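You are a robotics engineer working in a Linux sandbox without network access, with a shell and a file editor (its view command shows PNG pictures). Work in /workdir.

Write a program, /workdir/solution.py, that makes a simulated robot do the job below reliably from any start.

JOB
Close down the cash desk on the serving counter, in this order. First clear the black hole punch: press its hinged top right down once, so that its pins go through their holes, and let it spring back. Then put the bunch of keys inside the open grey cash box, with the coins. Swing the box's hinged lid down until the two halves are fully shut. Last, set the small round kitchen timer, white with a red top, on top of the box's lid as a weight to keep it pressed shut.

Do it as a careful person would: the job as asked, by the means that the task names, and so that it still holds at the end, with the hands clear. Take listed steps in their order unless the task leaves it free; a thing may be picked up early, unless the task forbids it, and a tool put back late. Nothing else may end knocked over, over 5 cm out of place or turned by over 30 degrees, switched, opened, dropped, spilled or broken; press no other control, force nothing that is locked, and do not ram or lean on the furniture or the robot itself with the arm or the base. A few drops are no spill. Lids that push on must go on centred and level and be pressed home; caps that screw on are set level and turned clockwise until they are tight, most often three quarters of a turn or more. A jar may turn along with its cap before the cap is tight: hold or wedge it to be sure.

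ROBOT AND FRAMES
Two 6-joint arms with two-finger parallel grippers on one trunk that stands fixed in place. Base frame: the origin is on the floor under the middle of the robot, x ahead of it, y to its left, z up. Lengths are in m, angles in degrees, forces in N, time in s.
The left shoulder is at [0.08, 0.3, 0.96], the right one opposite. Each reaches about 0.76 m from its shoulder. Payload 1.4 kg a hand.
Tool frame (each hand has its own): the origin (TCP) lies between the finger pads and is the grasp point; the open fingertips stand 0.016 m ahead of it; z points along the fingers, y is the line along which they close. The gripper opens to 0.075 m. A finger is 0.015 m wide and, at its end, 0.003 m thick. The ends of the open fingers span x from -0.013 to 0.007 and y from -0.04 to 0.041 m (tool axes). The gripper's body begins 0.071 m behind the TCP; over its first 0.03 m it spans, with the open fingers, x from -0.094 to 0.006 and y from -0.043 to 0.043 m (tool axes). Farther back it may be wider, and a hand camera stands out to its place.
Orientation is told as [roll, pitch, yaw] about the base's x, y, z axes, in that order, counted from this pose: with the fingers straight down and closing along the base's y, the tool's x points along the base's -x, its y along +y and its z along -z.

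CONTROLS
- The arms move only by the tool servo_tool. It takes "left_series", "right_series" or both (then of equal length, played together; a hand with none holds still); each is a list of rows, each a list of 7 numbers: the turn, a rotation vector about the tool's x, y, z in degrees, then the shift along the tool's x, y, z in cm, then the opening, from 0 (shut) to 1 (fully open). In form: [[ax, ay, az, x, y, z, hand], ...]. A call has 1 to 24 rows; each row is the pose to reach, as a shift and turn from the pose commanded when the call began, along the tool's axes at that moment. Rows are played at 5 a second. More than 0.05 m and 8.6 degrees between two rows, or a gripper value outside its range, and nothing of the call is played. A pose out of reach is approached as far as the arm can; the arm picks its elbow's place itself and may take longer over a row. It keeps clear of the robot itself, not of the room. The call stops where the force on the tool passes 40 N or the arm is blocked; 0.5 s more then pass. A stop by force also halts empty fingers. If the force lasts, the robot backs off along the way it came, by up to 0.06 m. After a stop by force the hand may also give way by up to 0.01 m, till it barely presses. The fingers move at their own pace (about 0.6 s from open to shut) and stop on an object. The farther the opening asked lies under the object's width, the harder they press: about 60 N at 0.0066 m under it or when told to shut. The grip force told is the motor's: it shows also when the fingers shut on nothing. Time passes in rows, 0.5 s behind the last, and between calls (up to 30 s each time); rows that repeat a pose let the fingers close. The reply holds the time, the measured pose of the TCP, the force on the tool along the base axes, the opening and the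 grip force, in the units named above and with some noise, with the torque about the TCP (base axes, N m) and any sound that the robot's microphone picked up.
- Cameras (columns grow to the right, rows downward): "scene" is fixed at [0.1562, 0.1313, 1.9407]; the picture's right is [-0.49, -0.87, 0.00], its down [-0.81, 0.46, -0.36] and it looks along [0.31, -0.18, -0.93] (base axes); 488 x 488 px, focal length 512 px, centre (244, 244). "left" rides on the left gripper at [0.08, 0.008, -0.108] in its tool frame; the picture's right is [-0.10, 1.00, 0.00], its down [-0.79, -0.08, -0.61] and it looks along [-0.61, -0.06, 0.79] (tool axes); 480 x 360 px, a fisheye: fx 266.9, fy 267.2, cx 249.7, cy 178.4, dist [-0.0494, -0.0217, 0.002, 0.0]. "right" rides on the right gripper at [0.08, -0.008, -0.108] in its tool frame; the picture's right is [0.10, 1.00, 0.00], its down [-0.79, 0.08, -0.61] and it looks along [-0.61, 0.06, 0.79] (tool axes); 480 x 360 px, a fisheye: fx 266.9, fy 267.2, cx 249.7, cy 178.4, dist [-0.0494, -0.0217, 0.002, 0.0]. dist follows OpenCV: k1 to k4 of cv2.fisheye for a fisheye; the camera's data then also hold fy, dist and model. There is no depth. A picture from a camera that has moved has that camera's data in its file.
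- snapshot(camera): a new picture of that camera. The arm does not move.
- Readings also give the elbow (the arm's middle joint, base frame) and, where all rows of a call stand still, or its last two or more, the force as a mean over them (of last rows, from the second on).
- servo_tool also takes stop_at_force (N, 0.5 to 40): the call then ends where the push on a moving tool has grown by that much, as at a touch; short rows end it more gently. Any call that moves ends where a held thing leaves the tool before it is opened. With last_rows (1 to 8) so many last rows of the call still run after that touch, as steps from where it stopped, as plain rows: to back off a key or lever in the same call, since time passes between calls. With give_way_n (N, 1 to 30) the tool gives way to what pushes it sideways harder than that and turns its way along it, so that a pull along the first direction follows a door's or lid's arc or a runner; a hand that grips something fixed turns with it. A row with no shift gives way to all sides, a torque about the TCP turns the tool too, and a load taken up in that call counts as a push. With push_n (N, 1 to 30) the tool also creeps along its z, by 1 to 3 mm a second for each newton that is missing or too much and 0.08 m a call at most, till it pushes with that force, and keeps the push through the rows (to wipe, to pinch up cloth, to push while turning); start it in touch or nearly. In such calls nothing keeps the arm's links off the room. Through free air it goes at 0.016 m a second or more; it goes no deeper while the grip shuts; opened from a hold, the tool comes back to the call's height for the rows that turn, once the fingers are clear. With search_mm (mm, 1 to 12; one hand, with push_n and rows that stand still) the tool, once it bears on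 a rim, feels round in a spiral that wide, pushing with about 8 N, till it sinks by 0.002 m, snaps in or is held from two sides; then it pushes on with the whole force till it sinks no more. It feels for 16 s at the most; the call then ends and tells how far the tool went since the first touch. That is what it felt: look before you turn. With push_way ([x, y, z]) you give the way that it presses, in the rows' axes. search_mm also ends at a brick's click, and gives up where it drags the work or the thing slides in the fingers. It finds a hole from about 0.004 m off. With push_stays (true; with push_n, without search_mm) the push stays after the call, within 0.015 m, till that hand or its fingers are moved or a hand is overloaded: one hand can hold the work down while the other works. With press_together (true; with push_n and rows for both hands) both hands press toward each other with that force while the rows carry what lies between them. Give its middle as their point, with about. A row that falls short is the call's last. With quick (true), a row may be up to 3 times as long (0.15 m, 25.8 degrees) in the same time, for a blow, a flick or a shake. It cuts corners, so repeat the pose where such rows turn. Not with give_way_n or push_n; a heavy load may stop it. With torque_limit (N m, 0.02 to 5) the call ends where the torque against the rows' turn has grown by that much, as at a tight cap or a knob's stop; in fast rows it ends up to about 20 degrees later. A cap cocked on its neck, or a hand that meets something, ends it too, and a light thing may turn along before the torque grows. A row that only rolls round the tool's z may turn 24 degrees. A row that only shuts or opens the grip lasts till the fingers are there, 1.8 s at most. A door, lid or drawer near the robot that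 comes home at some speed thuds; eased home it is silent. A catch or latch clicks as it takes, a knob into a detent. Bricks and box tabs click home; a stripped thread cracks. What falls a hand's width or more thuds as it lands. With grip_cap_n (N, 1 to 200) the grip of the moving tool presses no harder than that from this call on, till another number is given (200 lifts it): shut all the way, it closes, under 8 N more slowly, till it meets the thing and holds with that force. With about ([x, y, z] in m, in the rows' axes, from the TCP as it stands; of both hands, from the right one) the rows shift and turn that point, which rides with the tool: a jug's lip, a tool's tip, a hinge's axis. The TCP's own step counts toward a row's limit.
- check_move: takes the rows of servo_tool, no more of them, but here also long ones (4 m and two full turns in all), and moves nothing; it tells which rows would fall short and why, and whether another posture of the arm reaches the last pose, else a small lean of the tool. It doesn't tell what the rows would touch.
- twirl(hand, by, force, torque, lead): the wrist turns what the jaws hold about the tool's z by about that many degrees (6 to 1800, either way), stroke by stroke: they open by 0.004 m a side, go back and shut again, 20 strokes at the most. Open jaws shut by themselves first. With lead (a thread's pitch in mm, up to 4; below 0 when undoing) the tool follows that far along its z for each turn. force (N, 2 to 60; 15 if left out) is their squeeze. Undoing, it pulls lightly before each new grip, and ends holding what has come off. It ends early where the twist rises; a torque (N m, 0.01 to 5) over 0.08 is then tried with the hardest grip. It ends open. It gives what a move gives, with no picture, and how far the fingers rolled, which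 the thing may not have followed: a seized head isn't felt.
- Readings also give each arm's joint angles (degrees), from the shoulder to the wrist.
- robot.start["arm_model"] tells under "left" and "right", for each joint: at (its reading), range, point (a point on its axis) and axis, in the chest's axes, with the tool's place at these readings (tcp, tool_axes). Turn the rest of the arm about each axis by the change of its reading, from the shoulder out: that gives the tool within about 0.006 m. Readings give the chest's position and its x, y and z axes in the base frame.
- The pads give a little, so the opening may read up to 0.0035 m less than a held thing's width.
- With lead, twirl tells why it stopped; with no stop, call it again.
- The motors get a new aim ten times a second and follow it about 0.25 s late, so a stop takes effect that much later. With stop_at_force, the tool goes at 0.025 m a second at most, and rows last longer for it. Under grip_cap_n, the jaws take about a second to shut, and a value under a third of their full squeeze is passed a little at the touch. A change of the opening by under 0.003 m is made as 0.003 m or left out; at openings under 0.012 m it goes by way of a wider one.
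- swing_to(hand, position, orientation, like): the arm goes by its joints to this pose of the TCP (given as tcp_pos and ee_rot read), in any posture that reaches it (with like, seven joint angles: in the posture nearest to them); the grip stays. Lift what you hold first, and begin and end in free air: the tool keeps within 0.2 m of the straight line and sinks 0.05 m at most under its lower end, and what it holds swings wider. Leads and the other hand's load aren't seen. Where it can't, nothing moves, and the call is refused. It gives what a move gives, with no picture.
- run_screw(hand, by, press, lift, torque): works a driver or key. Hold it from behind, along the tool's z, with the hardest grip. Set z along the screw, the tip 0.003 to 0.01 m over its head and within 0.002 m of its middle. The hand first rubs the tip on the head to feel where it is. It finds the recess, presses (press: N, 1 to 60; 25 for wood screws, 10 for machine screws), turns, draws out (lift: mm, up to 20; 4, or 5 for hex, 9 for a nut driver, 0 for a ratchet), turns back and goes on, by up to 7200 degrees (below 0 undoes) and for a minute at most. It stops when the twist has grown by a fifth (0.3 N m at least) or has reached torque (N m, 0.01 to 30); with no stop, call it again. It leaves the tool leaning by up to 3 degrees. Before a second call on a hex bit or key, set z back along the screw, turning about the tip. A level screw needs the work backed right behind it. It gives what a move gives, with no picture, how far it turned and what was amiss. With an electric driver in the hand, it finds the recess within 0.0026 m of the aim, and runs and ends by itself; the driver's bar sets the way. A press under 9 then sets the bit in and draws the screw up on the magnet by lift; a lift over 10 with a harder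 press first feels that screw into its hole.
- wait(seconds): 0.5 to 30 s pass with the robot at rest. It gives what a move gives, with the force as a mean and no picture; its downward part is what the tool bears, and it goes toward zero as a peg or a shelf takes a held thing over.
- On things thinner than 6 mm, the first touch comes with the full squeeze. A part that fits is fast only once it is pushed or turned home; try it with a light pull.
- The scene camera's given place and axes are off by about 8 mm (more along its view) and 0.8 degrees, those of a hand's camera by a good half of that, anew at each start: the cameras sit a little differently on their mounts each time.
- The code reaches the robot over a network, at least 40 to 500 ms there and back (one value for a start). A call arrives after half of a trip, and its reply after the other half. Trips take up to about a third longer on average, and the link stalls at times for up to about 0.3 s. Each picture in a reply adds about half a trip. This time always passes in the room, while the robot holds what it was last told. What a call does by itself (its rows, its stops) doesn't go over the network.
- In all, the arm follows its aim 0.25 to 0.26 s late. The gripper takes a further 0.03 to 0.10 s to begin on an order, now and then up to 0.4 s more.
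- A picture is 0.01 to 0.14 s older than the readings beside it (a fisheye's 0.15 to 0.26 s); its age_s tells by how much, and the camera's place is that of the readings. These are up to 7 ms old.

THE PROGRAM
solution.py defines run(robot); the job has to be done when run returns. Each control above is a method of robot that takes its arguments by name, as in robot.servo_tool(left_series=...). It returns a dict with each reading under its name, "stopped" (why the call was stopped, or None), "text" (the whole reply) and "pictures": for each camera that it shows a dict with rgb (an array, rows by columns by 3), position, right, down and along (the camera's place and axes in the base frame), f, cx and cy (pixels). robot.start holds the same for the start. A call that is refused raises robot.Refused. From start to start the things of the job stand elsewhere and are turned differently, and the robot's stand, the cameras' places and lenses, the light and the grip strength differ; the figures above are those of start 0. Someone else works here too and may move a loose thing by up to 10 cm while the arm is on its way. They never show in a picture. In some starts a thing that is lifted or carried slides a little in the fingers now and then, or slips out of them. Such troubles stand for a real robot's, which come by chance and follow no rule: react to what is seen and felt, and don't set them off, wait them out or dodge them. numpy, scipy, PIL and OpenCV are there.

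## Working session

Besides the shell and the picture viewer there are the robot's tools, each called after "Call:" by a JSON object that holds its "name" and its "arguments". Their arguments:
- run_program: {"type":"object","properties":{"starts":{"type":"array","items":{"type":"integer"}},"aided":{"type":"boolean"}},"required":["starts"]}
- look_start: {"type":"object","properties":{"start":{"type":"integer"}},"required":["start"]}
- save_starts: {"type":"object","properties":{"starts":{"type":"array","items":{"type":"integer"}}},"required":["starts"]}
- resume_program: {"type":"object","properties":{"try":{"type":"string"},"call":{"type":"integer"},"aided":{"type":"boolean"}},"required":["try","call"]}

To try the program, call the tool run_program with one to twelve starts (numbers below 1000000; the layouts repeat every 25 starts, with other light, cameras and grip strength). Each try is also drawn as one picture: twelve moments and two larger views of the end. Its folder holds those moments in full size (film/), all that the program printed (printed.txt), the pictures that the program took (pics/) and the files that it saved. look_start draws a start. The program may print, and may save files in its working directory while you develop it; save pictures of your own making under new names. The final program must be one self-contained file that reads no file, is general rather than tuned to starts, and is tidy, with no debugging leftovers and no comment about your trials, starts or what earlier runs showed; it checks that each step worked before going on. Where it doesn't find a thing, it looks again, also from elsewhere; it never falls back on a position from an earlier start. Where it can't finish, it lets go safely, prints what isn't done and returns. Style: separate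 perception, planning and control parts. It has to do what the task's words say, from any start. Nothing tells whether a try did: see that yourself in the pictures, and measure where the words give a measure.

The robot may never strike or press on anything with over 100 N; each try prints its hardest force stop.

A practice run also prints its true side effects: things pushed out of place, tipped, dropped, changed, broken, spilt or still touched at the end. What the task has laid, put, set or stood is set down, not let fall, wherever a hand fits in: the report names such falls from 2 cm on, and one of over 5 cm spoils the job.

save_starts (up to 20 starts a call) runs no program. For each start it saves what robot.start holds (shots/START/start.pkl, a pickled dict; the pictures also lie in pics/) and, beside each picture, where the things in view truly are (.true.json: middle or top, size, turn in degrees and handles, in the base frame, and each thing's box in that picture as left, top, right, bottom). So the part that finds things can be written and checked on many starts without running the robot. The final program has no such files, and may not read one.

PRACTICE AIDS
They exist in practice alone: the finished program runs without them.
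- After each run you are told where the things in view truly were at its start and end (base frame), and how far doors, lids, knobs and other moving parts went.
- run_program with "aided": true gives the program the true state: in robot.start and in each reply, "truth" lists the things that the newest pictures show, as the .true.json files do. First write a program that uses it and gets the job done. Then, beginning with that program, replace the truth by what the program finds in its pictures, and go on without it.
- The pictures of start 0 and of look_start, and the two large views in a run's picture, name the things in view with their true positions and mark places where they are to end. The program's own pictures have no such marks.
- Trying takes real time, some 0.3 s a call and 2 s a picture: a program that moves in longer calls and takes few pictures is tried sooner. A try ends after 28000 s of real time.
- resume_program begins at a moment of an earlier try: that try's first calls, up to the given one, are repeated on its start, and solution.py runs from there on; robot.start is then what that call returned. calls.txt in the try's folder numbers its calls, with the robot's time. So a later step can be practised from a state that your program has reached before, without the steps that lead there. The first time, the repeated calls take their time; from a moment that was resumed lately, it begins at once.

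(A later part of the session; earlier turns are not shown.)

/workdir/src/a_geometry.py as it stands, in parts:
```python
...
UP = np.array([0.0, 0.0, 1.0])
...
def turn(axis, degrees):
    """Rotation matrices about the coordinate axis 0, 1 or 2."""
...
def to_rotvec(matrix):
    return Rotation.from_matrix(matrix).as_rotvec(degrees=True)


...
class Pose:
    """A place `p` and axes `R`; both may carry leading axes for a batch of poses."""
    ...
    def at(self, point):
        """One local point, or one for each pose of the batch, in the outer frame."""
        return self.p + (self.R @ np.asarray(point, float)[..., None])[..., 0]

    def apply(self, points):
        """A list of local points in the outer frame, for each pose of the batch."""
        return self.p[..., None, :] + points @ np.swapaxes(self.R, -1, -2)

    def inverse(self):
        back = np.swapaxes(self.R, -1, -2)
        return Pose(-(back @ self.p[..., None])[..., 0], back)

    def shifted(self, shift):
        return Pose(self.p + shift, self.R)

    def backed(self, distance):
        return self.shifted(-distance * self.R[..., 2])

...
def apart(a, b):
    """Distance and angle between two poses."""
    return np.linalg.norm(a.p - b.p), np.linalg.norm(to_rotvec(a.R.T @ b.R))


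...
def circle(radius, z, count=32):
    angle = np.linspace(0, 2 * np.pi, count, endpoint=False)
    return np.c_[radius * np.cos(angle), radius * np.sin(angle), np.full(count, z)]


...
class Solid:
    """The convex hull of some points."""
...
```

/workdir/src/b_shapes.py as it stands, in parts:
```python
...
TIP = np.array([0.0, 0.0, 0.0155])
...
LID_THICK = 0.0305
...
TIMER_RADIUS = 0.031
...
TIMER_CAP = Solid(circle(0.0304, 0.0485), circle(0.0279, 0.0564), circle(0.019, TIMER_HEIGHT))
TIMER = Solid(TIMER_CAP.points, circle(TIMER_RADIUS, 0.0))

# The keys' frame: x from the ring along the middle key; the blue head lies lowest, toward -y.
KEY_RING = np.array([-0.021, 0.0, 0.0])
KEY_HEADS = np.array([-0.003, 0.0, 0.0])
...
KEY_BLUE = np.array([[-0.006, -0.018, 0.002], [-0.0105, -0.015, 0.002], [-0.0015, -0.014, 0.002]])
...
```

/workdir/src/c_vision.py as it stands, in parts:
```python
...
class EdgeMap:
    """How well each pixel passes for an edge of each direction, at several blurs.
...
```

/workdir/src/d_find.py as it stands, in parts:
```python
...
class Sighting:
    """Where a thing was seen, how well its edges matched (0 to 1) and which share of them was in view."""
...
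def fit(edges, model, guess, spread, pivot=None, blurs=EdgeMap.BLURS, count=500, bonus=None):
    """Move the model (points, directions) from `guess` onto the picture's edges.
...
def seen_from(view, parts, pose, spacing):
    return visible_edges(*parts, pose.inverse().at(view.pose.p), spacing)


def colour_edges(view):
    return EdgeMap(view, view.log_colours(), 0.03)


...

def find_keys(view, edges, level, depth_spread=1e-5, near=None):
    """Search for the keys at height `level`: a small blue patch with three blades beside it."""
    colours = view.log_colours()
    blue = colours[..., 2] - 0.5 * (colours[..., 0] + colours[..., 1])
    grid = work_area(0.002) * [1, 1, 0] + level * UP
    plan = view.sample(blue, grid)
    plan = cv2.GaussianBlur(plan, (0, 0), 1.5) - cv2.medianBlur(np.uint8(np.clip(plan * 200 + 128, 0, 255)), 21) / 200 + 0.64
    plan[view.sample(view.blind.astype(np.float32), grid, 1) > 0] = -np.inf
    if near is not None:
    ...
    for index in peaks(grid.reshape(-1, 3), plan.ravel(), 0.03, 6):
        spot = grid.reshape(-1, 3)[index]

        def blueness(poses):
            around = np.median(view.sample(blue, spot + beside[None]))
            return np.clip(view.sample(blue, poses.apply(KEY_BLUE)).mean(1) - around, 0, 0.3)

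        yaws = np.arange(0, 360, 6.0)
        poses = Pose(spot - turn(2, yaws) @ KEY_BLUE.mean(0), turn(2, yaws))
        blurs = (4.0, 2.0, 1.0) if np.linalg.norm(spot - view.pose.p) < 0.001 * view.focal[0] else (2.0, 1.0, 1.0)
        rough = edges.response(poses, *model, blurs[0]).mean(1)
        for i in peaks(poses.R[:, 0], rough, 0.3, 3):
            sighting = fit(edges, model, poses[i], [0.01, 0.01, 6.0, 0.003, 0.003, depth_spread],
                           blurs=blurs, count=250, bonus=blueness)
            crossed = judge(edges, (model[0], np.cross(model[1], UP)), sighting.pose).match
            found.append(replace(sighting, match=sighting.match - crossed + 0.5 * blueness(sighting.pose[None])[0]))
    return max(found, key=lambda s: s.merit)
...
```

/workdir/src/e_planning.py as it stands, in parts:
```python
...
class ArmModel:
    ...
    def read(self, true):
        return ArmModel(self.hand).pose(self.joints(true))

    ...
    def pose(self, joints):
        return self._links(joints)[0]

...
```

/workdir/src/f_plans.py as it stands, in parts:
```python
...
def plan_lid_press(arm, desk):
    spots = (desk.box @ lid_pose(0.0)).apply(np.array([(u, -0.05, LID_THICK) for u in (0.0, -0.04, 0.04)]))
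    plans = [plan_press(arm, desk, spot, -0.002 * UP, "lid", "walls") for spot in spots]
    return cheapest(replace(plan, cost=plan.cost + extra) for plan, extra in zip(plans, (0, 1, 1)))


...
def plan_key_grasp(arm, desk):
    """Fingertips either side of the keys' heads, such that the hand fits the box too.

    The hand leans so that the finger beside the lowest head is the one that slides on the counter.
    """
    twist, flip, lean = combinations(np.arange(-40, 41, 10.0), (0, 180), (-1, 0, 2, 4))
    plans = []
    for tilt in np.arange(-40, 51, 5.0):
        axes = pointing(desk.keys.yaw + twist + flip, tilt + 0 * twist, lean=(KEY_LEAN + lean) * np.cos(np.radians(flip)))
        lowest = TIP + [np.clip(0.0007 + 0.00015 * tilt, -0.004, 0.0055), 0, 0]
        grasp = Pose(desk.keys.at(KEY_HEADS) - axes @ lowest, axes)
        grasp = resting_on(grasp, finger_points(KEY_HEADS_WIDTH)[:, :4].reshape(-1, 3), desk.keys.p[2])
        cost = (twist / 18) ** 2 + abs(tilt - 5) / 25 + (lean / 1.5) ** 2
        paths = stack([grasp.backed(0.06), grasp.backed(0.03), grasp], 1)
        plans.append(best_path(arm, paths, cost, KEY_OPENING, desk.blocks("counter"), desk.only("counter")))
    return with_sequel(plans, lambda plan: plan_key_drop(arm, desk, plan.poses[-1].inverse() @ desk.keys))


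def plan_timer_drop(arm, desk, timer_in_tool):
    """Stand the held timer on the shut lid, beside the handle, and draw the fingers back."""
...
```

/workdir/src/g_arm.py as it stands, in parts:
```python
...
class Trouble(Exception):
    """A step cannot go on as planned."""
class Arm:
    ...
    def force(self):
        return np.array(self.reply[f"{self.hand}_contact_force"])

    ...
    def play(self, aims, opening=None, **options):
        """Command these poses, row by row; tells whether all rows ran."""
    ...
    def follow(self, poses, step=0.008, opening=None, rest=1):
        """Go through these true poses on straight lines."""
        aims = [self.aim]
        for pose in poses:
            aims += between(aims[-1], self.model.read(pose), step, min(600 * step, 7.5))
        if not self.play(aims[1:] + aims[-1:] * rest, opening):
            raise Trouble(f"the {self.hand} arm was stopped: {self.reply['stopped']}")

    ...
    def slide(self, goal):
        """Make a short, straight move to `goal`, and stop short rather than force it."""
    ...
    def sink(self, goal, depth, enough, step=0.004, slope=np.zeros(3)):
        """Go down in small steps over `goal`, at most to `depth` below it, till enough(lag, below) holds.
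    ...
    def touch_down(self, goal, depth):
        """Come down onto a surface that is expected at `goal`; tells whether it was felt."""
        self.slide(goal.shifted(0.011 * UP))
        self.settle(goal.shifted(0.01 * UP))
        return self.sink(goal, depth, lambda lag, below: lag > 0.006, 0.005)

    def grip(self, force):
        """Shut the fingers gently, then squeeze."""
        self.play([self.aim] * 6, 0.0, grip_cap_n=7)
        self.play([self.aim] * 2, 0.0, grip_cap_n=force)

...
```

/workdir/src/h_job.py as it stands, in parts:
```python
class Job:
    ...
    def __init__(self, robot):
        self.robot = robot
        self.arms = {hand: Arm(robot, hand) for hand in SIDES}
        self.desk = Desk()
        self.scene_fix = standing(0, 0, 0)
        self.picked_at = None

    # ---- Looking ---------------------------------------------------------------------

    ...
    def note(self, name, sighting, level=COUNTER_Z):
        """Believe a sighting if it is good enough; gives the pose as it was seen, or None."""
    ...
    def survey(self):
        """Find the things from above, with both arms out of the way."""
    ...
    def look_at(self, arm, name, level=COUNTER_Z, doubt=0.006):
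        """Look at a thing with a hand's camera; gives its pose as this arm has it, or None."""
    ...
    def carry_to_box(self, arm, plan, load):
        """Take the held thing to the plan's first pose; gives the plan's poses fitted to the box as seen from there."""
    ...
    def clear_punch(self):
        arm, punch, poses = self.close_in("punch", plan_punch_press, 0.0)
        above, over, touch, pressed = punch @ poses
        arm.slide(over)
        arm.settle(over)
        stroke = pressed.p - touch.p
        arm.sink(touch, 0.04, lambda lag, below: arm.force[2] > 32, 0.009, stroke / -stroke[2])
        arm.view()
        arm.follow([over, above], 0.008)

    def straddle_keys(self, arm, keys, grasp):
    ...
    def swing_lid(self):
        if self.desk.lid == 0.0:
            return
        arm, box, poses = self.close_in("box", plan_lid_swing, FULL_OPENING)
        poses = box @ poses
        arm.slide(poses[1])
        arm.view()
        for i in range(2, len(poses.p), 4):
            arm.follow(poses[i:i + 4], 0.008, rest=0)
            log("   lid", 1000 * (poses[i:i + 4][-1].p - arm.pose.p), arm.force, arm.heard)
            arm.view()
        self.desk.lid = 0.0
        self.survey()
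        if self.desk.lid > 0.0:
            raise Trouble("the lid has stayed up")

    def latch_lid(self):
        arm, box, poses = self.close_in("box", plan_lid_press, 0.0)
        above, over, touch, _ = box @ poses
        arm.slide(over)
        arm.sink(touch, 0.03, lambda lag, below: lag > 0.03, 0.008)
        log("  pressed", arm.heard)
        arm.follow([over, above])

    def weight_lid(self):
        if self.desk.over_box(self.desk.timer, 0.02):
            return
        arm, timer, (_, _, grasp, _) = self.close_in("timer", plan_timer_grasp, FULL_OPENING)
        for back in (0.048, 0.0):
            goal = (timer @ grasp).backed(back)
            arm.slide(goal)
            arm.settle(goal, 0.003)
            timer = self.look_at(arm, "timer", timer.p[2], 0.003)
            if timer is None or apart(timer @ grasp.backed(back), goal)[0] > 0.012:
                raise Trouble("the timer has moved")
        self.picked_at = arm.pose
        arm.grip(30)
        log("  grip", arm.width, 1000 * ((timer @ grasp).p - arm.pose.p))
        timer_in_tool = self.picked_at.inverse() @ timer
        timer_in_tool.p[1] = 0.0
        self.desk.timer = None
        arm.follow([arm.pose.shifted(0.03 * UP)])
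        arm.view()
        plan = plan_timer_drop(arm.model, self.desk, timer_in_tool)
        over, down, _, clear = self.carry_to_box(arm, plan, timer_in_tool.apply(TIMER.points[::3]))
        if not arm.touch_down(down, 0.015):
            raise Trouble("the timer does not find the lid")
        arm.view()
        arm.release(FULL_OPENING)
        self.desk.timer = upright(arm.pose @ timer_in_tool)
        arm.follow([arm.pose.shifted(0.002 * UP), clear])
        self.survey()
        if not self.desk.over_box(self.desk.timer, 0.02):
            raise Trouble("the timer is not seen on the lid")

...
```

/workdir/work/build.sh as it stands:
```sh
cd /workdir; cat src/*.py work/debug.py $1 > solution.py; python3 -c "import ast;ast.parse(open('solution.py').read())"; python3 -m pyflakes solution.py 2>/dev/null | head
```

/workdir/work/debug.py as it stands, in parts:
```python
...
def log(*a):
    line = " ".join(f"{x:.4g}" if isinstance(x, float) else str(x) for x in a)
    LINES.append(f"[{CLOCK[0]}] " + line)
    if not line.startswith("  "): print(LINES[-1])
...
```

View /workdir/start0/pics/000_scene.png

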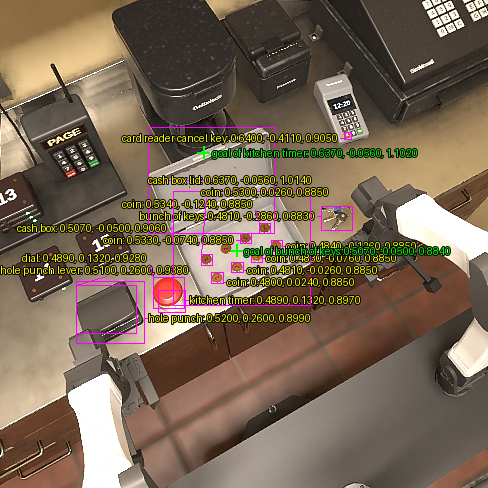

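```bash
cd /workdir; python3 - <<'EOF'
import re
def sub(f,a,b,n=1):
    s=open(f).read(); assert s.count(a)>=1,(f,a); open(f,'w').write(s.replace(a,b) if n==0 else s.replace(a,b,n))
sub('src/b_shapes.py','''TIMER = Solid(TIMER_CAP.points, circle(TIMER_RADIUS, 0.0))
''','''TIMER = Solid(TIMER_CAP.points, circle(TIMER_RADIUS, 0.0))
TIMER_SEAMS = [circle(TIMER_RADIUS, 0.0321), circle(TIMER_RADIUS, 0.0339), circle(0.0304, 0.0487)]
''')
sub('src/d_find.py','turn(2, yaws) @ KEY_BLUE.mean(0), turn','turn(2, yaws) @ (KEY_BLUE.mean(0) * [1, 1, 0]), turn')
sub('src/d_find.py','''def find_keys(''','''def track_timer(view, guess, shift, tilt):
    """Fit the whole timer near where it is believed to be."""
    edges, sighting = colour_edges(view), Sighting(guess)
    for share, blurs in ((1.0, EdgeMap.BLURS), (0.4, (2.0, 1.0))):
        model = seen_from(view, ([TIMER], TIMER_SEAMS), sighting.pose, 0.003)
        spread = share * np.array([tilt, tilt, 0.01, shift, shift, shift])
        sighting = fit(edges, model, sighting.pose, spread, sighting.pose.at(0.03 * UP), blurs)
    return sighting


def find_keys(''')
sub('src/h_job.py','''        arm.sink(touch, 0.04, lambda lag, below: arm.force[2] > 32, 0.009, stroke / -stroke[2])
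        arm.view()
        arm.follow([over, above], 0.008)
''','''        arm.heard = ""

        def bottomed(below):
            return "thud" in arm.heard and below > 0.014

        arm.sink(touch, 0.04, lambda lag, below: bottomed(below) or np.linalg.norm(arm.force) > 35, 0.009, stroke / -stroke[2])
        below = touch.p[2] - arm.pose.p[2]
        if bottomed(below) and np.linalg.norm(arm.force) < 30:
            arm.play([arm.aim.shifted(-0.006 * UP)] * 2)
        arm.follow([over, above])
        if not bottomed(below) and below < 0.026:
            raise Trouble("the punch's top has not gone right down")
        self.look_at(arm, "punch")
''')
sub('src/h_job.py','''        self.desk.lid = 0.0
        self.survey()
        if self.desk.lid > 0.0:
            raise Trouble("the lid has stayed up")

    def latch_lid(self):
''','''        self.latched = "click" in arm.heard
        self.desk.lid = 0.0
        self.survey()
        if self.desk.lid > 0.0:
            raise Trouble("the lid has stayed up")

    def latch_lid(self):
        if self.latched:
            return
''')
sub('src/h_job.py','''        arm.slide(poses[1])
        arm.view()
''','''        arm.heard = ""
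        arm.slide(poses[1])
        arm.view()
''')
sub('src/h_job.py','''        arm.sink(touch, 0.03, lambda lag, below: lag > 0.03, 0.008)
''','''        arm.heard = ""
        arm.sink(touch, 0.03, lambda lag, below: "click" in arm.heard or np.linalg.norm(arm.force) > 33, 0.008)
''')
sub('src/h_job.py','''        self.picked_at = None
''','''        self.picked_at = None
        self.latched = False
''')
sub('src/h_job.py','''            timer = self.look_at(arm, "timer", timer.p[2], 0.003)
            if timer is None or apart(timer @ grasp.backed(back), goal)[0] > 0.012:
                raise Trouble("the timer has moved")
        self.picked_at = arm.pose
        arm.grip(30)
        log("  grip", arm.width, 1000 * ((timer @ grasp).p - arm.pose.p))
        timer_in_tool = self.picked_at.inverse() @ timer
        timer_in_tool.p[1] = 0.0
        self.desk.timer = None
        arm.follow([arm.pose.shifted(0.03 * UP)])
        arm.view()
        plan = plan_timer_drop(arm.model, self.desk, timer_in_tool)
        over, down, _, clear = self.carry_to_box(arm, plan, timer_in_tool.apply(TIMER.points[::3]))
        if not arm.touch_down(down, 0.015):
''','''            timer = self.note("timer", track_timer(arm.view()[0], timer, 0.004, 0.01))
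            if timer is None or apart(timer @ grasp.backed(back), goal)[0] > 0.012:
                raise Trouble("the timer has moved")
        self.picked_at = arm.pose
        arm.grip(30)
        log("  grip", arm.width, 1000 * ((timer @ grasp).p - arm.pose.p))
        timer_in_tool = self.picked_at.inverse() @ timer
        timer_in_tool.p[1] = 0.0
        self.desk.timer = None
        arm.follow([arm.pose.shifted(0.03 * UP)])
        timer_in_tool = self.timer_in_hand(arm, timer_in_tool)
        plan = plan_timer_drop(arm.model, self.desk, timer_in_tool)
        poses = self.carry_to_box(arm, plan, timer_in_tool.apply(TIMER.points[::3]))
        planned, timer_in_tool = timer_in_tool, self.timer_in_hand(arm, timer_in_tool)
        over, down, _, clear = poses.shifted(poses[1].at(planned.p) - poses[1].at(timer_in_tool.p))
        if not arm.touch_down(down, 0.015):
''')
sub('src/h_job.py','''    def weight_lid(self):
''','''    def timer_in_hand(self, arm, believed):
        """How the timer sits in the fingers now."""
        view, tool = arm.view()
        sighting = track_timer(view, tool @ believed, 0.005, 5.0)
        log("  held", f"match {sighting.match:.2f} share {sighting.share:.2f}", 1000 * (tool.inverse() @ sighting.pose).p, to_rotvec(sighting.pose.R)[:2], arm.width)
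        if sighting.merit < self.SURE["timer"]:
            raise Trouble("the timer is not seen in the fingers")
        return tool.inverse() @ sighting.pose

    def weight_lid(self):
''')
sub('src/h_job.py','tries=2','tries=5')
sub('src/f_plans.py','(u, -0.05, LID_THICK)','(u, -0.058, LID_THICK)')
sub('src/f_plans.py','''        lowest = TIP + [np.clip(0.0007 + 0.00015 * tilt, -0.004, 0.0055), 0, 0]
        grasp = Pose(desk.keys.at(KEY_HEADS) - axes @ lowest, axes)
''','''        lowest = TIP + [np.clip(0.0007 + 0.00013 * tilt, -0.003, 0.0045), 0, 0]
        grasp = Pose(desk.keys.at(KEY_HEADS) - axes @ lowest, axes)
''')
EOF
sh work/build.sh
```

```text
(no output)
```

Call:
{"name": "run_program", "arguments": {"starts": [0,3,5,14,16,9,2,7]}}

```text
start 0: the program ran to its end; ended at 404 s after 166 calls; force stops 0; side effects: cash box was pushed out of place; picture: runs/012_start0/film.png
truly, at the start (base frame, m): hole punch lever middle [0.51, 0.26, 0.938], turned to -0.0 degrees (shut 0.0, open 16.0); bunch of keys middle [0.481, -0.286, 0.883], turned 82.0 degrees; cash box top [0.507, -0.05, 0.884], turned -93.0 degrees; cash box lid middle [0.637, -0.056, 1.014], turned to 105.0 degrees (shut 0.0, open 105.0); kitchen timer middle [0.489, 0.132, 0.897], turned -92.0 degrees; hole punch middle [0.52, 0.26, 0.899], turned -90.0 degrees; coin middle [0.484, -0.126, 0.885], turned -109.0 degrees; dial middle [0.489, 0.132, 0.928], turned to 0.0 degrees (shut 0.0, open 355.0); coin middle [0.483, -0.076, 0.885], turned -69.0 degrees; coin middle [0.534, -0.124, 0.885], turned 91.0 degrees; coin middle [0.533, -0.074, 0.885], turned 131.0 degrees; cash box middle [0.507, -0.05, 0.906], turned -93.0 degrees; coin middle [0.481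, -0.026, 0.885], turned -29.0 degrees; coin middle [0.48, 0.024, 0.885], turned 11.0 degrees; card reader cancel key middle [0.64, -0.411, 0.905], slid to -0.0 (shut 0.0, open 0.002); coin middle [0.53, 0.026, 0.885], turned -149.0 degrees
truly, at the end (base frame, m): hole punch lever middle [0.51, 0.26, 0.938], turned to -0.0 degrees (shut 0.0, open 16.0); cash box lid middle [0.51, -0.133, 0.956], turned to -0.0 degrees (shut 0.0, open 105.0); kitchen timer middle [0.49, 0.132, 0.897], turned -92.0 degrees; hole punch middle [0.52, 0.26, 0.899], turned -90.0 degrees; dial middle [0.49, 0.132, 0.928], turned to 0.0 degrees (shut 0.0, open 355.0); card reader enter key middle [0.635, -0.443, 0.905], slid to -0.0 (shut 0.0, open 0.002); coin middle [0.481, -0.111, 0.885], turned -20.0 degrees; cash box middle [0.512, -0.133, 0.906], turned -83.0 degrees; card reader cancel key middle [0.64, -0.411, 0.905], slid to -0.0 (shut 0.0, open 0.002); card reader five key middle [0.669, -0.433, 0.911], slid to -0.0 (shut 0.0, open 0.002); coin middle [0.47, -0.058, 0.885], turned 19.0 degrees
truly, parts that move: hole punch lever turns from 0 (shut) to 16 (open) degrees: -0 at the start, -0 to 16 on the way, -0 at the end; cash box lid turns from 0 (shut) to 105 (open) degrees: 105 at the start, -0 to 105 on the way, -0 at the end; dial turns from 0 (shut) to 355 (open) degrees: 0 at the start, 0 to 0 on the way, 0 at the end; card reader cancel key slides from 0 (shut) to 2 (open) mm: -0 at the start, -0 to -0 on the way, -0 at the end; card reader enter key slides from 0 (shut) to 2 (open) mm: -0 at the start, -0 to -0 on the way, -0 at the end; coffee machine switch turns from -7 (shut) to 7 (open) degrees: -7 at the start, -7 to -7 on the way, -7 at the end; coffee machine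 lid turns from 0 (shut) to 100 (open) degrees: -0 at the start, -0 to -0 on the way, -0 at the end; card reader five key slides from 0 (shut) to 2 (open) mm: -0 at the start, -0 to -0 on the way, -0 at the end
[35] heard: thud
[90] heard: click
weight_lid: the timer is not where it was
weight_lid: the timer is not where it was
weight_lid: the timer is not where it was
weight_lid: the timer is not where it was
weight_lid: the cash box is not where it was
Not done: setting the timer on the lid.

start 3: the program ran to its end; ended at 471 s after 176 calls; force stops 0; side effects: none; picture: runs/012_start3/film.png
truly, at the start (base frame, m): hole punch lever middle [0.51, 0.16, 0.938], turned to -0.0 degrees (shut 0.0, open 16.0); bunch of keys middle [0.532, -0.506, 0.883], turned -152.0 degrees; cash box top [0.522, -0.209, 0.884], turned -176.0 degrees; cash box lid middle [0.532, -0.339, 1.014], turned to 105.0 degrees (shut 0.0, open 105.0); kitchen timer middle [0.559, 0.036, 0.897], turned 26.0 degrees; coin middle [0.444, -0.195, 0.885], turned 168.0 degrees; coin middle [0.501, -0.237, 0.885], turned 48.0 degrees; coin middle [0.494, -0.188, 0.885], turned -152.0 degrees; cash box middle [0.522, -0.209, 0.906], turned -176.0 degrees; coin middle [0.55, -0.23, 0.885], turned 88.0 degrees; coin middle [0.543, -0.181, 0.885], turned -112.0 degrees; hole punch middle [0.52, 0.16, 0.899], turned -90.0 degrees; coin middle [0.6, -0.223, 0.885], turned 128.0 degrees; coin middle [0.593, -0.174, 0.885], turned -72.0 degrees; desk bell middle [0.57, 0.52, 0.911], turned 90.0 degrees; guest pager middle [0.67, 0.25, 0.89], turned -90.0 degrees
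truly, at the end (base frame, m): hole punch lever middle [0.51, 0.16, 0.938], turned to -0.0 degrees (shut 0.0, open 16.0); bunch of keys middle [0.589, -0.594, 0.883], turned -58.0 degrees; cash box top [0.522, -0.209, 0.884], turned -176.0 degrees; cash box lid middle [0.532, -0.339, 1.014], turned to 105.0 degrees (shut 0.0, open 105.0); kitchen timer middle [0.559, 0.036, 0.897], turned 26.0 degrees; coin middle [0.451, -0.244, 0.885], turned 8.0 degrees; coin middle [0.444, -0.195, 0.885], turned 168.0 degrees; coin middle [0.501, -0.237, 0.885], turned 48.0 degrees; desk bell middle [0.57, 0.52, 0.911], turned 90.0 degrees; coin middle [0.494, -0.188, 0.885], turned -152.0 degrees; cash box middle [0.522, -0.209, 0.906], turned -176.0 degrees; coin middle [0.55, -0.23, 0.885], turned 88.0 degrees; hole punch middle [0.52, 0.16, 0.899], turned -90.0 degrees; coin middle [0.543, -0.181, 0.885], turned -112.0 degrees; card reader cancel key middle [0.642, -0.509, 0.905], slid to -0.0 (shut 0.0, open 0.002); coin middle [0.6, -0.223, 0.885], turned 128.0 degrees
truly, parts that move: hole punch lever turns from 0 (shut) to 16 (open) degrees: -0 at the start, -0 to 16 on the way, -0 at the end; cash box lid turns from 0 (shut) to 105 (open) degrees: 105 at the start, 105 to 105 on the way, 105 at the end; dial turns from 0 (shut) to 355 (open) degrees: 0 at the start, 0 to 0 on the way, 0 at the end; card reader cancel key slides from 0 (shut) to 2 (open) mm: -0 at the start, -0 to -0 on the way, -0 at the end; card reader enter key slides from 0 (shut) to 2 (open) mm: -0 at the start, -0 to -0 on the way, -0 at the end; pager one key slides from 0 (shut) to 4 (open) mm: -0 at the start, -0 to -0 on the way, -0 at the end; butter lid turns from 0 (shut) to 95 (open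) degrees: -0 at the start, -0 to -0 on the way, -0 at the end; coffee machine switch turns from -7 (shut) to 7 (open) degrees: -7 at the start, -7 to -7 on the way, -7 at the end
[41] heard: thud
stow_keys: the fingers missed the keys' heads
stow_keys: the fingers missed the keys' heads
[111] STOPPED stopped in row 8 (right hand): the held thing left the tool; the commanded pose is now the measured one
[111] heard: thud, thud
stow_keys: the right arm was stopped: stopped in row 8 (right hand): the held thing left the tool; the commanded pose is now the measured one
stow_keys: the keys cannot be found
stow_keys: the keys cannot be found
Not done: putting the keys in the box; swinging the lid down; pressing the lid home; setting the timer on the lid.

start 5: the program ran to its end; ended at 279 s after 124 calls; force stops 0; side effects: none; picture: runs/012_start5/film.png
truly, at the start (base frame, m): hole punch lever middle [0.51, 0.21, 0.938], turned to -0.0 degrees (shut 0.0, open 16.0); bunch of keys middle [0.468, -0.442, 0.883], turned -13.0 degrees; cash box top [0.509, -0.09, 0.884], turned 7.0 degrees; cash box lid middle [0.493, 0.039, 1.014], turned to 105.0 degrees (shut 0.0, open 105.0); kitchen timer middle [0.491, 0.08, 0.897], turned 83.0 degrees; coin middle [0.44, -0.129, 0.885], turned 111.0 degrees; hole punch middle [0.52, 0.21, 0.899], turned -90.0 degrees; coin middle [0.431, -0.08, 0.885], turned -49.0 degrees; coin middle [0.489, -0.119, 0.885], turned 71.0 degrees; coin middle [0.48, -0.07, 0.885], turned -89.0 degrees; cash box middle [0.509, -0.09, 0.906], turned 7.0 degrees; dial middle [0.491, 0.08, 0.928], turned to 0.0 degrees (shut 0.0, open 355.0); coin middle [0.538, -0.11, 0.885], turned 31.0 degrees; coin middle [0.529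, -0.061, 0.885], turned -129.0 degrees; coin middle [0.587, -0.1, 0.885], turned -9.0 degrees; guest pager middle [0.67, 0.3, 0.89], turned -90.0 degrees
truly, at the end (base frame, m): hole punch lever middle [0.51, 0.21, 0.938], turned to -0.0 degrees (shut 0.0, open 16.0); cash box lid middle [0.51, -0.095, 0.956], turned to -0.0 degrees (shut 0.0, open 105.0); kitchen timer middle [0.515, -0.133, 0.98], turned 30.0 degrees; hole punch middle [0.52, 0.21, 0.899], turned -90.0 degrees; desk bell middle [0.57, 0.57, 0.911], turned 90.0 degrees; dial middle [0.515, -0.133, 1.01], turned to 0.0 degrees (shut 0.0, open 355.0); card reader enter key middle [0.635, -0.493, 0.905], slid to -0.0 (shut 0.0, open 0.002); card reader cancel key middle [0.64, -0.461, 0.905], slid to -0.0 (shut 0.0, open 0.002); cash box middle [0.509, -0.093, 0.906], turned 7.0 degrees
truly, parts that move: hole punch lever turns from 0 (shut) to 16 (open) degrees: -0 at the start, -0 to 16 on the way, -0 at the end; cash box lid turns from 0 (shut) to 105 (open) degrees: 105 at the start, -0 to 105 on the way, -0 at the end; dial turns from 0 (shut) to 355 (open) degrees: 0 at the start, 0 to 0 on the way, 0 at the end; card reader cancel key slides from 0 (shut) to 2 (open) mm: -0 at the start, -0 to -0 on the way, -0 at the end; card reader enter key slides from 0 (shut) to 2 (open) mm: -0 at the start, -0 to -0 on the way, -0 at the end; coffee machine switch turns from -7 (shut) to 7 (open) degrees: -7 at the start, -7 to -7 on the way, -7 at the end; card reader five key slides from 0 (shut) to 2 (open) mm: -0 at the start, -0 to -0 on the way, -0 at the end; spoons drawer slides from 0 (shut) to 416 (open) mm: 0 at the start, 0 to 0 on the way, 0 at the end
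[38] heard: thud
[89] heard: click
The cash desk is closed down.

start 14: the program ran to its end; ended at 295 s after 102 calls; force stops 0; side effects: none; picture: runs/012_start14/film.png
truly, at the start (base frame, m): hole punch lever middle [0.51, 0.21, 0.938], turned to -0.0 degrees (shut 0.0, open 16.0); bunch of keys middle [0.599, -0.328, 0.883], turned 54.0 degrees; cash box top [0.528, -0.107, 0.884], turned 96.0 degrees; cash box lid middle [0.399, -0.121, 1.014], turned to 105.0 degrees (shut 0.0, open 105.0); kitchen timer middle [0.453, 0.093, 0.897], turned -64.0 degrees; hole punch middle [0.52, 0.21, 0.899], turned -90.0 degrees; coin middle [0.517, -0.185, 0.885], turned 40.0 degrees; dial middle [0.453, 0.093, 0.928], turned to 0.0 degrees (shut 0.0, open 355.0); coin middle [0.508, -0.136, 0.885], turned 0.0 degrees; coin middle [0.566, -0.176, 0.885], turned -160.0 degrees; coin middle [0.499, -0.087, 0.885], turned -40.0 degrees; cash box middle [0.528, -0.107, 0.906], turned 96.0 degrees; coin middle [0.557, -0.127, 0.885], turned 160.0 degrees; coin middle [0.49, -0.038, 0.885], turned -80.0 degrees; coin middle [0.548, -0.078, 0.885], turned 120.0 degrees; coin middle [0.539, -0.029, 0.885], turned 80.0 degrees
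truly, at the end (base frame, m): hole punch lever middle [0.51, 0.21, 0.938], turned to -0.0 degrees (shut 0.0, open 16.0); bunch of keys middle [0.606, -0.326, 0.883], turned 71.0 degrees; cash box top [0.524, -0.091, 0.884], turned 92.0 degrees; cash box lid middle [0.395, -0.096, 1.014], turned to 105.0 degrees (shut 0.0, open 105.0); kitchen timer middle [0.453, 0.093, 0.897], turned -64.0 degrees; hole punch middle [0.52, 0.21, 0.899], turned -90.0 degrees; desk bell middle [0.57, 0.57, 0.911], turned 90.0 degrees; coin middle [0.508, -0.169, 0.885], turned 36.0 degrees; dial middle [0.453, 0.093, 0.928], turned to 0.0 degrees (shut 0.0, open 355.0); coin middle [0.502, -0.119, 0.885], turned -4.0 degrees; card reader enter key middle [0.635, -0.493, 0.905], slid to -0.0 (shut 0.0, open 0.002); card reader cancel key middle [0.64, -0.461, 0.905], slid to -0.0 (shut 0.0, open 0.002); coin middle [0.557, -0.164, 0.885], turned -164.0 degrees
truly, parts that move: hole punch lever turns from 0 (shut) to 16 (open) degrees: -0 at the start, -0 to 16 on the way, -0 at the end; cash box lid turns from 0 (shut) to 105 (open) degrees: 105 at the start, 94.7 to 105 on the way, 105 at the end; dial turns from 0 (shut) to 355 (open) degrees: 0 at the start, 0 to 0 on the way, 0 at the end; card reader cancel key slides from 0 (shut) to 2 (open) mm: -0 at the start, -0 to -0 on the way, -0 at the end; card reader enter key slides from 0 (shut) to 2 (open) mm: -0 at the start, -0 to -0 on the way, -0 at the end; card reader five key slides from 0 (shut) to 2 (open) mm: -0 at the start, -0 to -0 on the way, -0 at the end; butter lid turns from 0 (shut) to 95 (open) degrees: -0 at the start, -0 to -0 on the way, -0 at the end; pager one key slides from 0 (shut) to 4 (open) mm: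 -0 at the start, -0 to -0 on the way, -0 at the end
[38] heard: thud
stow_keys: the fingers missed the keys' heads
stow_keys: no hand can get at the keys
stow_keys: no hand can get at the keys
stow_keys: no hand can get at the keys
stow_keys: no hand can get at the keys
Not done: putting the keys in the box; swinging the lid down; pressing the lid home; setting the timer on the lid.

start 16: the program ran to its end; ended at 475 s after 208 calls; force stops 0; side effects: none; picture: runs/012_start16/film.png
truly, at the start (base frame, m): hole punch lever middle [0.51, 0.21, 0.938], turned to -0.0 degrees (shut 0.0, open 16.0); bunch of keys middle [0.459, -0.344, 0.883], turned 88.0 degrees; cash box top [0.55, -0.1, 0.884], turned -94.0 degrees; cash box lid middle [0.68, -0.109, 1.014], turned to 105.0 degrees (shut 0.0, open 105.0); kitchen timer middle [0.554, 0.093, 0.897], turned -119.0 degrees; hole punch middle [0.52, 0.21, 0.899], turned -90.0 degrees; coin middle [0.525, -0.175, 0.885], turned -110.0 degrees; coin middle [0.525, -0.125, 0.885], turned -70.0 degrees; coin middle [0.575, -0.175, 0.885], turned 90.0 degrees; coin middle [0.525, -0.075, 0.885], turned -30.0 degrees; cash box middle [0.55, -0.1, 0.906], turned -94.0 degrees; coin middle [0.575, -0.125, 0.885], turned 130.0 degrees; dial middle [0.554, 0.093, 0.928], turned to 0.0 degrees (shut 0.0, open 355.0); coin middle [0.575, -0.075, 0.885], turned 170.0 degrees; coin middle [0.525, -0.025, 0.885], turned 10.0 degrees; guest pager middle [0.67, 0.3, 0.89], turned -90.0 degrees
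truly, at the end (base frame, m): hole punch lever middle [0.51, 0.21, 0.938], turned to -0.0 degrees (shut 0.0, open 16.0); bunch of keys middle [0.531, -0.347, 0.883], turned 90.0 degrees; cash box top [0.55, -0.1, 0.884], turned -94.0 degrees; cash box lid middle [0.68, -0.109, 1.014], turned to 105.0 degrees (shut 0.0, open 105.0); kitchen timer middle [0.554, 0.093, 0.897], turned -119.0 degrees; hole punch middle [0.52, 0.21, 0.899], turned -90.0 degrees; desk bell middle [0.57, 0.57, 0.911], turned 90.0 degrees; coin middle [0.525, -0.175, 0.885], turned -110.0 degrees; card reader enter key middle [0.635, -0.493, 0.905], slid to -0.0 (shut 0.0, open 0.002); card reader cancel key middle [0.64, -0.461, 0.905], slid to -0.0 (shut 0.0, open 0.002); coin middle [0.525, -0.125, 0.885], turned -70.0 degrees; coin middle [0.575, -0.175, 0.885], turned 90.0 degrees
truly, parts that move: hole punch lever turns from 0 (shut) to 16 (open) degrees: -0 at the start, -0 to 16 on the way, -0 at the end; cash box lid turns from 0 (shut) to 105 (open) degrees: 105 at the start, 105 to 105 on the way, 105 at the end; dial turns from 0 (shut) to 355 (open) degrees: 0 at the start, 0 to 0 on the way, 0 at the end; card reader cancel key slides from 0 (shut) to 2 (open) mm: -0 at the start, -0 to -0 on the way, -0 at the end; card reader enter key slides from 0 (shut) to 2 (open) mm: -0 at the start, -0 to -0 on the way, -0 at the end; pager one key slides from 0 (shut) to 4 (open) mm: -0 at the start, -0 to -0 on the way, -0 at the end; pager four key slides from 0 (shut) to 4 (open) mm: -0 at the start, -0 to -0 on the way, -0 at the end; pager three key slides from 0 (shut) to 4 (open) mm: -0 at the start, -0 to -0 on the way, -0 at the end
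[40] heard: thud
[82] STOPPED stopped in row 2 (right hand): the held thing left the tool; the commanded pose is now the measured one
stow_keys: the fingers missed the keys' heads
[113] STOPPED stopped in row 2 (right hand): the held thing left the tool; the commanded pose is now the measured one
stow_keys: the fingers missed the keys' heads
stow_keys: the fingers missed the keys' heads
[167] STOPPED stopped in row 1 (right hand): the held thing left the tool; the commanded pose is now the measured one
stow_keys: the fingers missed the keys' heads
stow_keys: the fingers missed the keys' heads
Not done: putting the keys in the box; swinging the lid down; pressing the lid home; setting the timer on the lid.

start 9: the program ran to its end; ended at 438 s after 165 calls; force stops 1, the hardest at 40 N; side effects: none; picture: runs/012_start9/film.png
truly, at the start (base frame, m): hole punch lever middle [0.56, 0.26, 0.938], turned to -0.0 degrees (shut 0.0, open 16.0); bunch of keys middle [0.539, -0.358, 0.883], turned 136.0 degrees; cash box top [0.579, -0.064, 0.884], turned 62.0 degrees; cash box lid middle [0.465, -0.002, 1.014], turned to 105.0 degrees (shut 0.0, open 105.0); kitchen timer middle [0.574, 0.136, 0.897], turned -11.0 degrees; hole punch middle [0.57, 0.26, 0.899], turned -90.0 degrees; coin middle [0.525, -0.122, 0.885], turned 6.0 degrees; coin middle [0.571, -0.143, 0.885], turned 166.0 degrees; dial middle [0.574, 0.136, 0.928], turned to 0.0 degrees (shut 0.0, open 355.0); coin middle [0.546, -0.076, 0.885], turned -34.0 degrees; coin middle [0.591, -0.097, 0.885], turned 126.0 degrees; cash box middle [0.579, -0.064, 0.906], turned 62.0 degrees; card reader cancel key middle [0.69, -0.411, 0.905], slid to -0.0 (shut 0.0, open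 0.002); coin middle [0.567, -0.031, 0.885], turned -75.0 degrees; card reader enter key middle [0.685, -0.443, 0.905], slid to -0.0 (shut 0.0, open 0.002); guest pager middle [0.72, 0.35, 0.89], turned -90.0 degrees
truly, at the end (base frame, m): hole punch lever middle [0.561, 0.26, 0.938], turned to -0.0 degrees (shut 0.0, open 16.0); bunch of keys middle [0.576, -0.086, 0.888], turned -123.0 degrees; cash box top [0.579, -0.064, 0.884], turned 61.0 degrees; cash box lid middle [0.465, -0.002, 1.014], turned to 105.0 degrees (shut 0.0, open 105.0); kitchen timer middle [0.574, 0.136, 0.897], turned -11.0 degrees; hole punch middle [0.572, 0.26, 0.899], turned -90.0 degrees; coin middle [0.525, -0.122, 0.885], turned 5.0 degrees
truly, parts that move: hole punch lever turns from 0 (shut) to 16 (open) degrees: -0 at the start, -0 to 16 on the way, -0 at the end; cash box lid turns from 0 (shut) to 105 (open) degrees: 105 at the start, 105 to 105 on the way, 105 at the end; dial turns from 0 (shut) to 355 (open) degrees: 0 at the start, 0 to 0 on the way, 0 at the end; card reader cancel key slides from 0 (shut) to 2 (open) mm: -0 at the start, -0 to -0 on the way, -0 at the end; card reader enter key slides from 0 (shut) to 2 (open) mm: -0 at the start, -0 to -0 on the way, -0 at the end; card reader five key slides from 0 (shut) to 2 (open) mm: -0 at the start, -0 to -0 on the way, -0 at the end; coffee machine switch turns from -7 (shut) to 7 (open) degrees: -7 at the start, -7 to -7 on the way, -7 at the end; butter lid turns from 0 (shut) to 95 (open) degrees: -0 at the start, -0 to -0 on the way, -0 at the end
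[49] STOPPED stopped in row 3 (left hand): the force on the tool passed its limit at 40 N (the readings are from after the stop); the commanded pose is now the measured one
clear_punch: the punch's top has not gone right down
[73] heard: thud
stow_keys: the fingers missed the keys' heads
swing_lid: the box is not where it was
swing_lid: the box is not where it was
swing_lid: the box is not where it was
swing_lid: the box is not where it was
swing_lid: the box is not where it was
Not done: swinging the lid down; pressing the lid home; setting the timer on the lid.

start 2: the program ran to its end; ended at 320 s after 123 calls; force stops 0; side effects: store keys was dropped, not set down; bunch of keys was let fall 8 cm into its place; picture: runs/012_start2/film.png
truly, at the start (base frame, m): hole punch lever middle [0.56, 0.26, 0.938], turned to -0.0 degrees (shut 0.0, open 16.0); bunch of keys middle [0.496, -0.31, 0.883], turned -96.0 degrees; cash box top [0.544, -0.105, 0.884], turned 101.0 degrees; cash box lid middle [0.416, -0.13, 1.014], turned to 105.0 degrees (shut 0.0, open 105.0); kitchen timer middle [0.568, 0.128, 0.897], turned -108.0 degrees; hole punch middle [0.57, 0.26, 0.899], turned -90.0 degrees; dial middle [0.568, 0.128, 0.928], turned to 0.0 degrees (shut 0.0, open 355.0); coin middle [0.54, -0.184, 0.885], turned 45.0 degrees; coin middle [0.526, -0.136, 0.885], turned 5.0 degrees; coin middle [0.513, -0.087, 0.885], turned -35.0 degrees; cash box middle [0.544, -0.105, 0.906], turned 101.0 degrees; coin middle [0.588, -0.171, 0.885], turned -155.0 degrees; coin middle [0.575, -0.123, 0.885], turned 165.0 degrees; coin middle [0.5, -0.039, 0.885], turned -75.0 degrees; guest pager middle [0.72, 0.35, 0.89], turned -90.0 degrees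; guest pager middle [0.72, 0.21, 0.89], turned -90.0 degrees
truly, at the end (base frame, m): hole punch lever middle [0.56, 0.26, 0.938], turned to -0.0 degrees (shut 0.0, open 16.0); bunch of keys middle [0.51, -0.192, 0.887], turned -51.0 degrees; cash box lid middle [0.547, -0.105, 0.956], turned to -0.0 degrees (shut 0.0, open 105.0); kitchen timer middle [0.492, -0.083, 0.98], turned -128.0 degrees; hole punch middle [0.571, 0.26, 0.899], turned -90.0 degrees; dial middle [0.492, -0.083, 1.01], turned to 0.1 degrees (shut 0.0, open 355.0); coin middle [0.527, -0.136, 0.885], turned 5.0 degrees
truly, parts that move: hole punch lever turns from 0 (shut) to 16 (open) degrees: -0 at the start, -0 to 16 on the way, -0 at the end; cash box lid turns from 0 (shut) to 105 (open) degrees: 105 at the start, -0 to 105 on the way, -0 at the end; dial turns from 0 (shut) to 355 (open) degrees: 0 at the start, 0 to 0.1 on the way, 0.1 at the end; card reader cancel key slides from 0 (shut) to 2 (open) mm: -0 at the start, -0 to -0 on the way, -0 at the end; card reader enter key slides from 0 (shut) to 2 (open) mm: -0 at the start, -0 to -0 on the way, -0 at the end; card reader five key slides from 0 (shut) to 2 (open) mm: -0 at the start, -0 to -0 on the way, -0 at the end; coffee machine switch turns from -7 (shut) to 7 (open) degrees: -7 at the start, -7 to -7 on the way, -7 at the end; butter lid turns from 0 (shut) to 95 (open) degrees: -0 at the start, -0 to -0 on the way, -0 at the end
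[42] heard: thud
[65] STOPPED stopped in row 8 (right hand): the held thing left the tool; the commanded pose is now the measured one
stow_keys: the right arm was stopped: stopped in row 8 (right hand): the held thing left the tool; the commanded pose is now the measured one
[85] heard: click
The cash desk is closed down.

start 7: the program ran to its end; ended at 360 s after 182 calls; force stops 0; side effects: none; picture: runs/012_start7/film.png
truly, at the start (base frame, m): hole punch lever middle [0.56, 0.21, 0.938], turned to -0.0 degrees (shut 0.0, open 16.0); bunch of keys middle [0.561, -0.396, 0.883], turned -167.0 degrees; cash box top [0.588, -0.104, 0.884], turned 20.0 degrees; cash box lid middle [0.544, 0.018, 1.014], turned to 105.0 degrees (shut 0.0, open 105.0); kitchen timer middle [0.62, 0.086, 0.897], turned 88.0 degrees; coin middle [0.529, -0.157, 0.885], turned 124.0 degrees; hole punch middle [0.57, 0.21, 0.899], turned -90.0 degrees; coin middle [0.509, -0.111, 0.885], turned -36.0 degrees; coin middle [0.575, -0.137, 0.885], turned 84.0 degrees; coin middle [0.555, -0.091, 0.885], turned -76.0 degrees; cash box middle [0.588, -0.104, 0.906], turned 20.0 degrees; coin middle [0.621, -0.117, 0.885], turned 44.0 degrees; coin middle [0.601, -0.071, 0.885], turned -116.0 degrees; dial middle [0.62, 0.086, 0.928], turned to 0.0 degrees (shut 0.0, open 355.0); guest pager middle [0.72, 0.3, 0.89], turned -90.0 degrees; card reader cancel key middle [0.69, -0.461, 0.905], slid to -0.0 (shut 0.0, open 0.002)
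truly, at the end (base frame, m): hole punch lever middle [0.56, 0.21, 0.938], turned to -0.0 degrees (shut 0.0, open 16.0); bunch of keys middle [0.565, -0.103, 0.889], turned -157.0 degrees; cash box lid middle [0.589, -0.106, 0.956], turned to -0.0 degrees (shut 0.0, open 105.0); kitchen timer middle [0.563, -0.068, 0.98], turned 30.0 degrees; hole punch middle [0.57, 0.21, 0.899], turned -90.0 degrees; desk bell middle [0.62, 0.57, 0.911], turned 90.0 degrees
truly, parts that move: hole punch lever turns from 0 (shut) to 16 (open) degrees: -0 at the start, -0 to 16 on the way, -0 at the end; cash box lid turns from 0 (shut) to 105 (open) degrees: 105 at the start, -0 to 105 on the way, -0 at the end; dial turns from 0 (shut) to 355 (open) degrees: 0 at the start, 0 to 0 on the way, 0 at the end; card reader cancel key slides from 0 (shut) to 2 (open) mm: -0 at the start, -0 to -0 on the way, -0 at the end; card reader enter key slides from 0 (shut) to 2 (open) mm: -0 at the start, -0 to -0 on the way, -0 at the end; coffee machine switch turns from -7 (shut) to 7 (open) degrees: -7 at the start, -7 to -7 on the way, -7 at the end; butter lid turns from 0 (shut) to 95 (open) degrees: -0 at the start, -0 to -0 on the way, -0 at the end; card reader five key slides from 0 (shut) to 2 (open) mm: -0 at the start, -0 to -0 on the way, -0 at the end
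[45] heard: thud
[74] STOPPED stopped in row 1 (right hand): the held thing left the tool; the commanded pose is now the measured one
stow_keys: the fingers missed the keys' heads
[147] heard: click
The cash desk is closed down.
```

```bash
cd /workdir; for s in 2 3 16 7 9 14 0 5; do echo == $s; sed -n '/STEP stow_keys/,/STEP swing/p' runs/012_start$s/log.txt | grep -E 'straddle|grip|STOP|plan|TROUBLE|release|heard' | sed 's/ \+/ /g' | cut -c1-100; done
```

```text
== 2
[45] plan keys right cost 3.5 [ -5.6 34.5 78.3 64.9 -1.7 -98.1]
[60] straddle [-0.2 -0. 0.5] 1.119
[62] grip 0.0493
[65] STOPPED stopped in row 8 (right hand): the held thing left the tool; the commanded pose is now 
[65] TROUBLE the right arm was stopped: stopped in row 8 (right hand): the held thing left the tool;
== 3
[44] plan keys right cost 0.6 [-24.9 50.6 48.7 64.1 16.9 58.4]
[49] plan keys right cost 0.6 [-25.5 49.3 51.2 62.7 16.6 57.2]
[63] straddle [0.3 0.9 0.4] 0.9902
[65] grip 0.0356
[66] TROUBLE the fingers missed the keys' heads
[70] plan keys right cost 0.4 [-22.1 49.8 49.9 64.5 10.1 46.6]
[83] straddle [0.2 0.3 0.3] 1.495
[85] grip 0.0356
[86] TROUBLE the fingers missed the keys' heads
[90] plan keys right cost 0.4 [-20.5 46.5 55.9 61.4 9.4 43.5]
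[105] straddle [ 0.7 -0.5 0.5] 0.5488
[107] grip 0.0497
[111] STOPPED stopped in row 8 (right hand): the held thing left the tool; the commanded pose is now
[111] heard: thud, thud
[111] TROUBLE the right arm was stopped: stopped in row 8 (right hand): the held thing left the tool
[144] TROUBLE the keys cannot be found
[172] TROUBLE the keys cannot be found
== 16
[43] plan keys right cost 1.0 [ -4.7 32.3 81. 64.9 -18.8 -77.3]
[58] straddle [-7. -2.3 0.3] 1.066
[68] straddle [-2.6 -0.9 0.3] 0.7117
[80] straddle [ 0.3 -0.9 0.2] 0.9974
[82] STOPPED stopped in row 2 (right hand): the held thing left the tool; the commanded pose is now 
[82] grip 0.032
[83] TROUBLE the fingers missed the keys' heads
[87] plan keys right cost 1.5 [ -3.9 35.7 75.6 67.2 -18.7 -81.4]
[100] straddle [-4.4 -1.2 0.2] 0.4773
[111] straddle [ 0.4 -0.2 0.6] 0.8035
[113] STOPPED stopped in row 2 (right hand): the held thing left the tool; the commanded pose is now
[113] grip 0.0323
[114] TROUBLE the fingers missed the keys' heads
[118] plan keys right cost 1.3 [-11. 37.9 72.5 67.9 26.4 78.5]
[121] plan keys right cost 0.9 [-8.5 36.6 74.1 67.1 21.4 74.5]
[133] straddle [ 1.3 -0.1 0.2] 1.135
[135] grip 0.036
[136] TROUBLE the fingers missed the keys' heads
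[140] plan keys right cost 1.1 [-11.4 41.1 67.2 67.1 26.1 71.6]
[143] plan keys right cost 1.1 [-9.1 40.7 67.4 68.1 21.2 69.9]
[156] straddle [3.5 0.3 0.4] 0.7814
[166] straddle [0.6 1. 0.2] 0.5571
[167] STOPPED stopped in row 1 (right hand): the held thing left the tool; the commanded pose is now
[168] grip 0.0374
[169] TROUBLE the fingers missed the keys' heads
[173] plan keys right cost 2.6 [ -4.9 45.5 59.4 68.5 -17.7 -65.8]
[176] plan keys right cost 2.5 [-16.2 43.2 65.5 65.5 36. 74.2]
[179] plan keys right cost 2.2 [-11.5 43.9 62.5 67.8 25.9 68.9]
[190] straddle [2.8 0.3 0. ] 0.4323
[201] straddle [-0.1 -0.5 0.4] 1.575
[203] grip 0.0408
[204] TROUBLE the fingers missed the keys' heads
== 7
[48] plan keys right cost 1.1 [-11.2 40.2 71.8 41.6 8.5 19.6]
[62] straddle [-6.6 -0.9 -0.1] 3.798
[73] straddle [-1.6 0.3 0.1] 1.418
[74] STOPPED stopped in row 1 (right hand): the held thing left the tool; the commanded pose is now 
[75] grip 0.0244
[76] TROUBLE the fingers missed the keys' heads
[80] plan keys right cost 1.1 [-12.1 36.7 77.5 39.2 8. 18.7]
[93] straddle [-5.2 -2.9 -0. ] 1.715
[105] straddle [-2.7 1.5 -0. ] 0.6962
[116] straddle [-1.7 0.6 0. ] 1.509
[118] grip 0.0497
[127] release 0.0497
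== 9
[76] plan keys right cost 1.1 [ -2.4 35.7 77.4 43.8 -21.3 -35.7]
[91] straddle [-0.6 0.3 -0.2] 2.555
[93] grip 0.0426
[94] TROUBLE the fingers missed the keys' heads
[98] plan keys right cost 1.1 [ -3.2 31. 85.7 34.3 -11.8 -14.8]
[112] straddle [-1.6 1. -0.3] 0.3479
[114] grip 0.0496
[126] release 0.0496
== 14
[41] plan keys right cost 4.9 [-11.2 49.9 56.8 52.1 33.9 48.4]
[46] plan keys right cost 5.0 [-10.4 51.4 54.2 53.4 34. 48.7]
[60] straddle [ 4.5 -0.8 0.3] 1.181
[69] straddle [ 0.9 -0.6 0.3] 0.5823
[71] grip 0.0429
[72] TROUBLE the fingers missed the keys' heads
[78] TROUBLE no hand can get at the keys
[84] TROUBLE no hand can get at the keys
[91] TROUBLE no hand can get at the keys
[98] TROUBLE no hand can get at the keys
== 0
[38] plan keys right cost 0.4 [ 1.2 33.3 78.4 63.3 15.1 77.5]
[43] plan keys right cost 0.4 [ 0.9 32.6 79.6 63.7 15.1 80.7]
[57] straddle [ 2.3 -0.6 0.3] 0.7827
[59] grip 0.0496
[69] release 0.0496
== 5
[41] plan keys right cost 0.3 [-20.1 37.2 72.8 58.7 3.9 12.4]
[46] plan keys right cost 0.3 [-19.9 35.5 75.5 57.6 3.8 11.6]
[58] straddle [1. 0.5 0.7] 0.8314
[60] grip 0.0496
[70] release 0.0496
```

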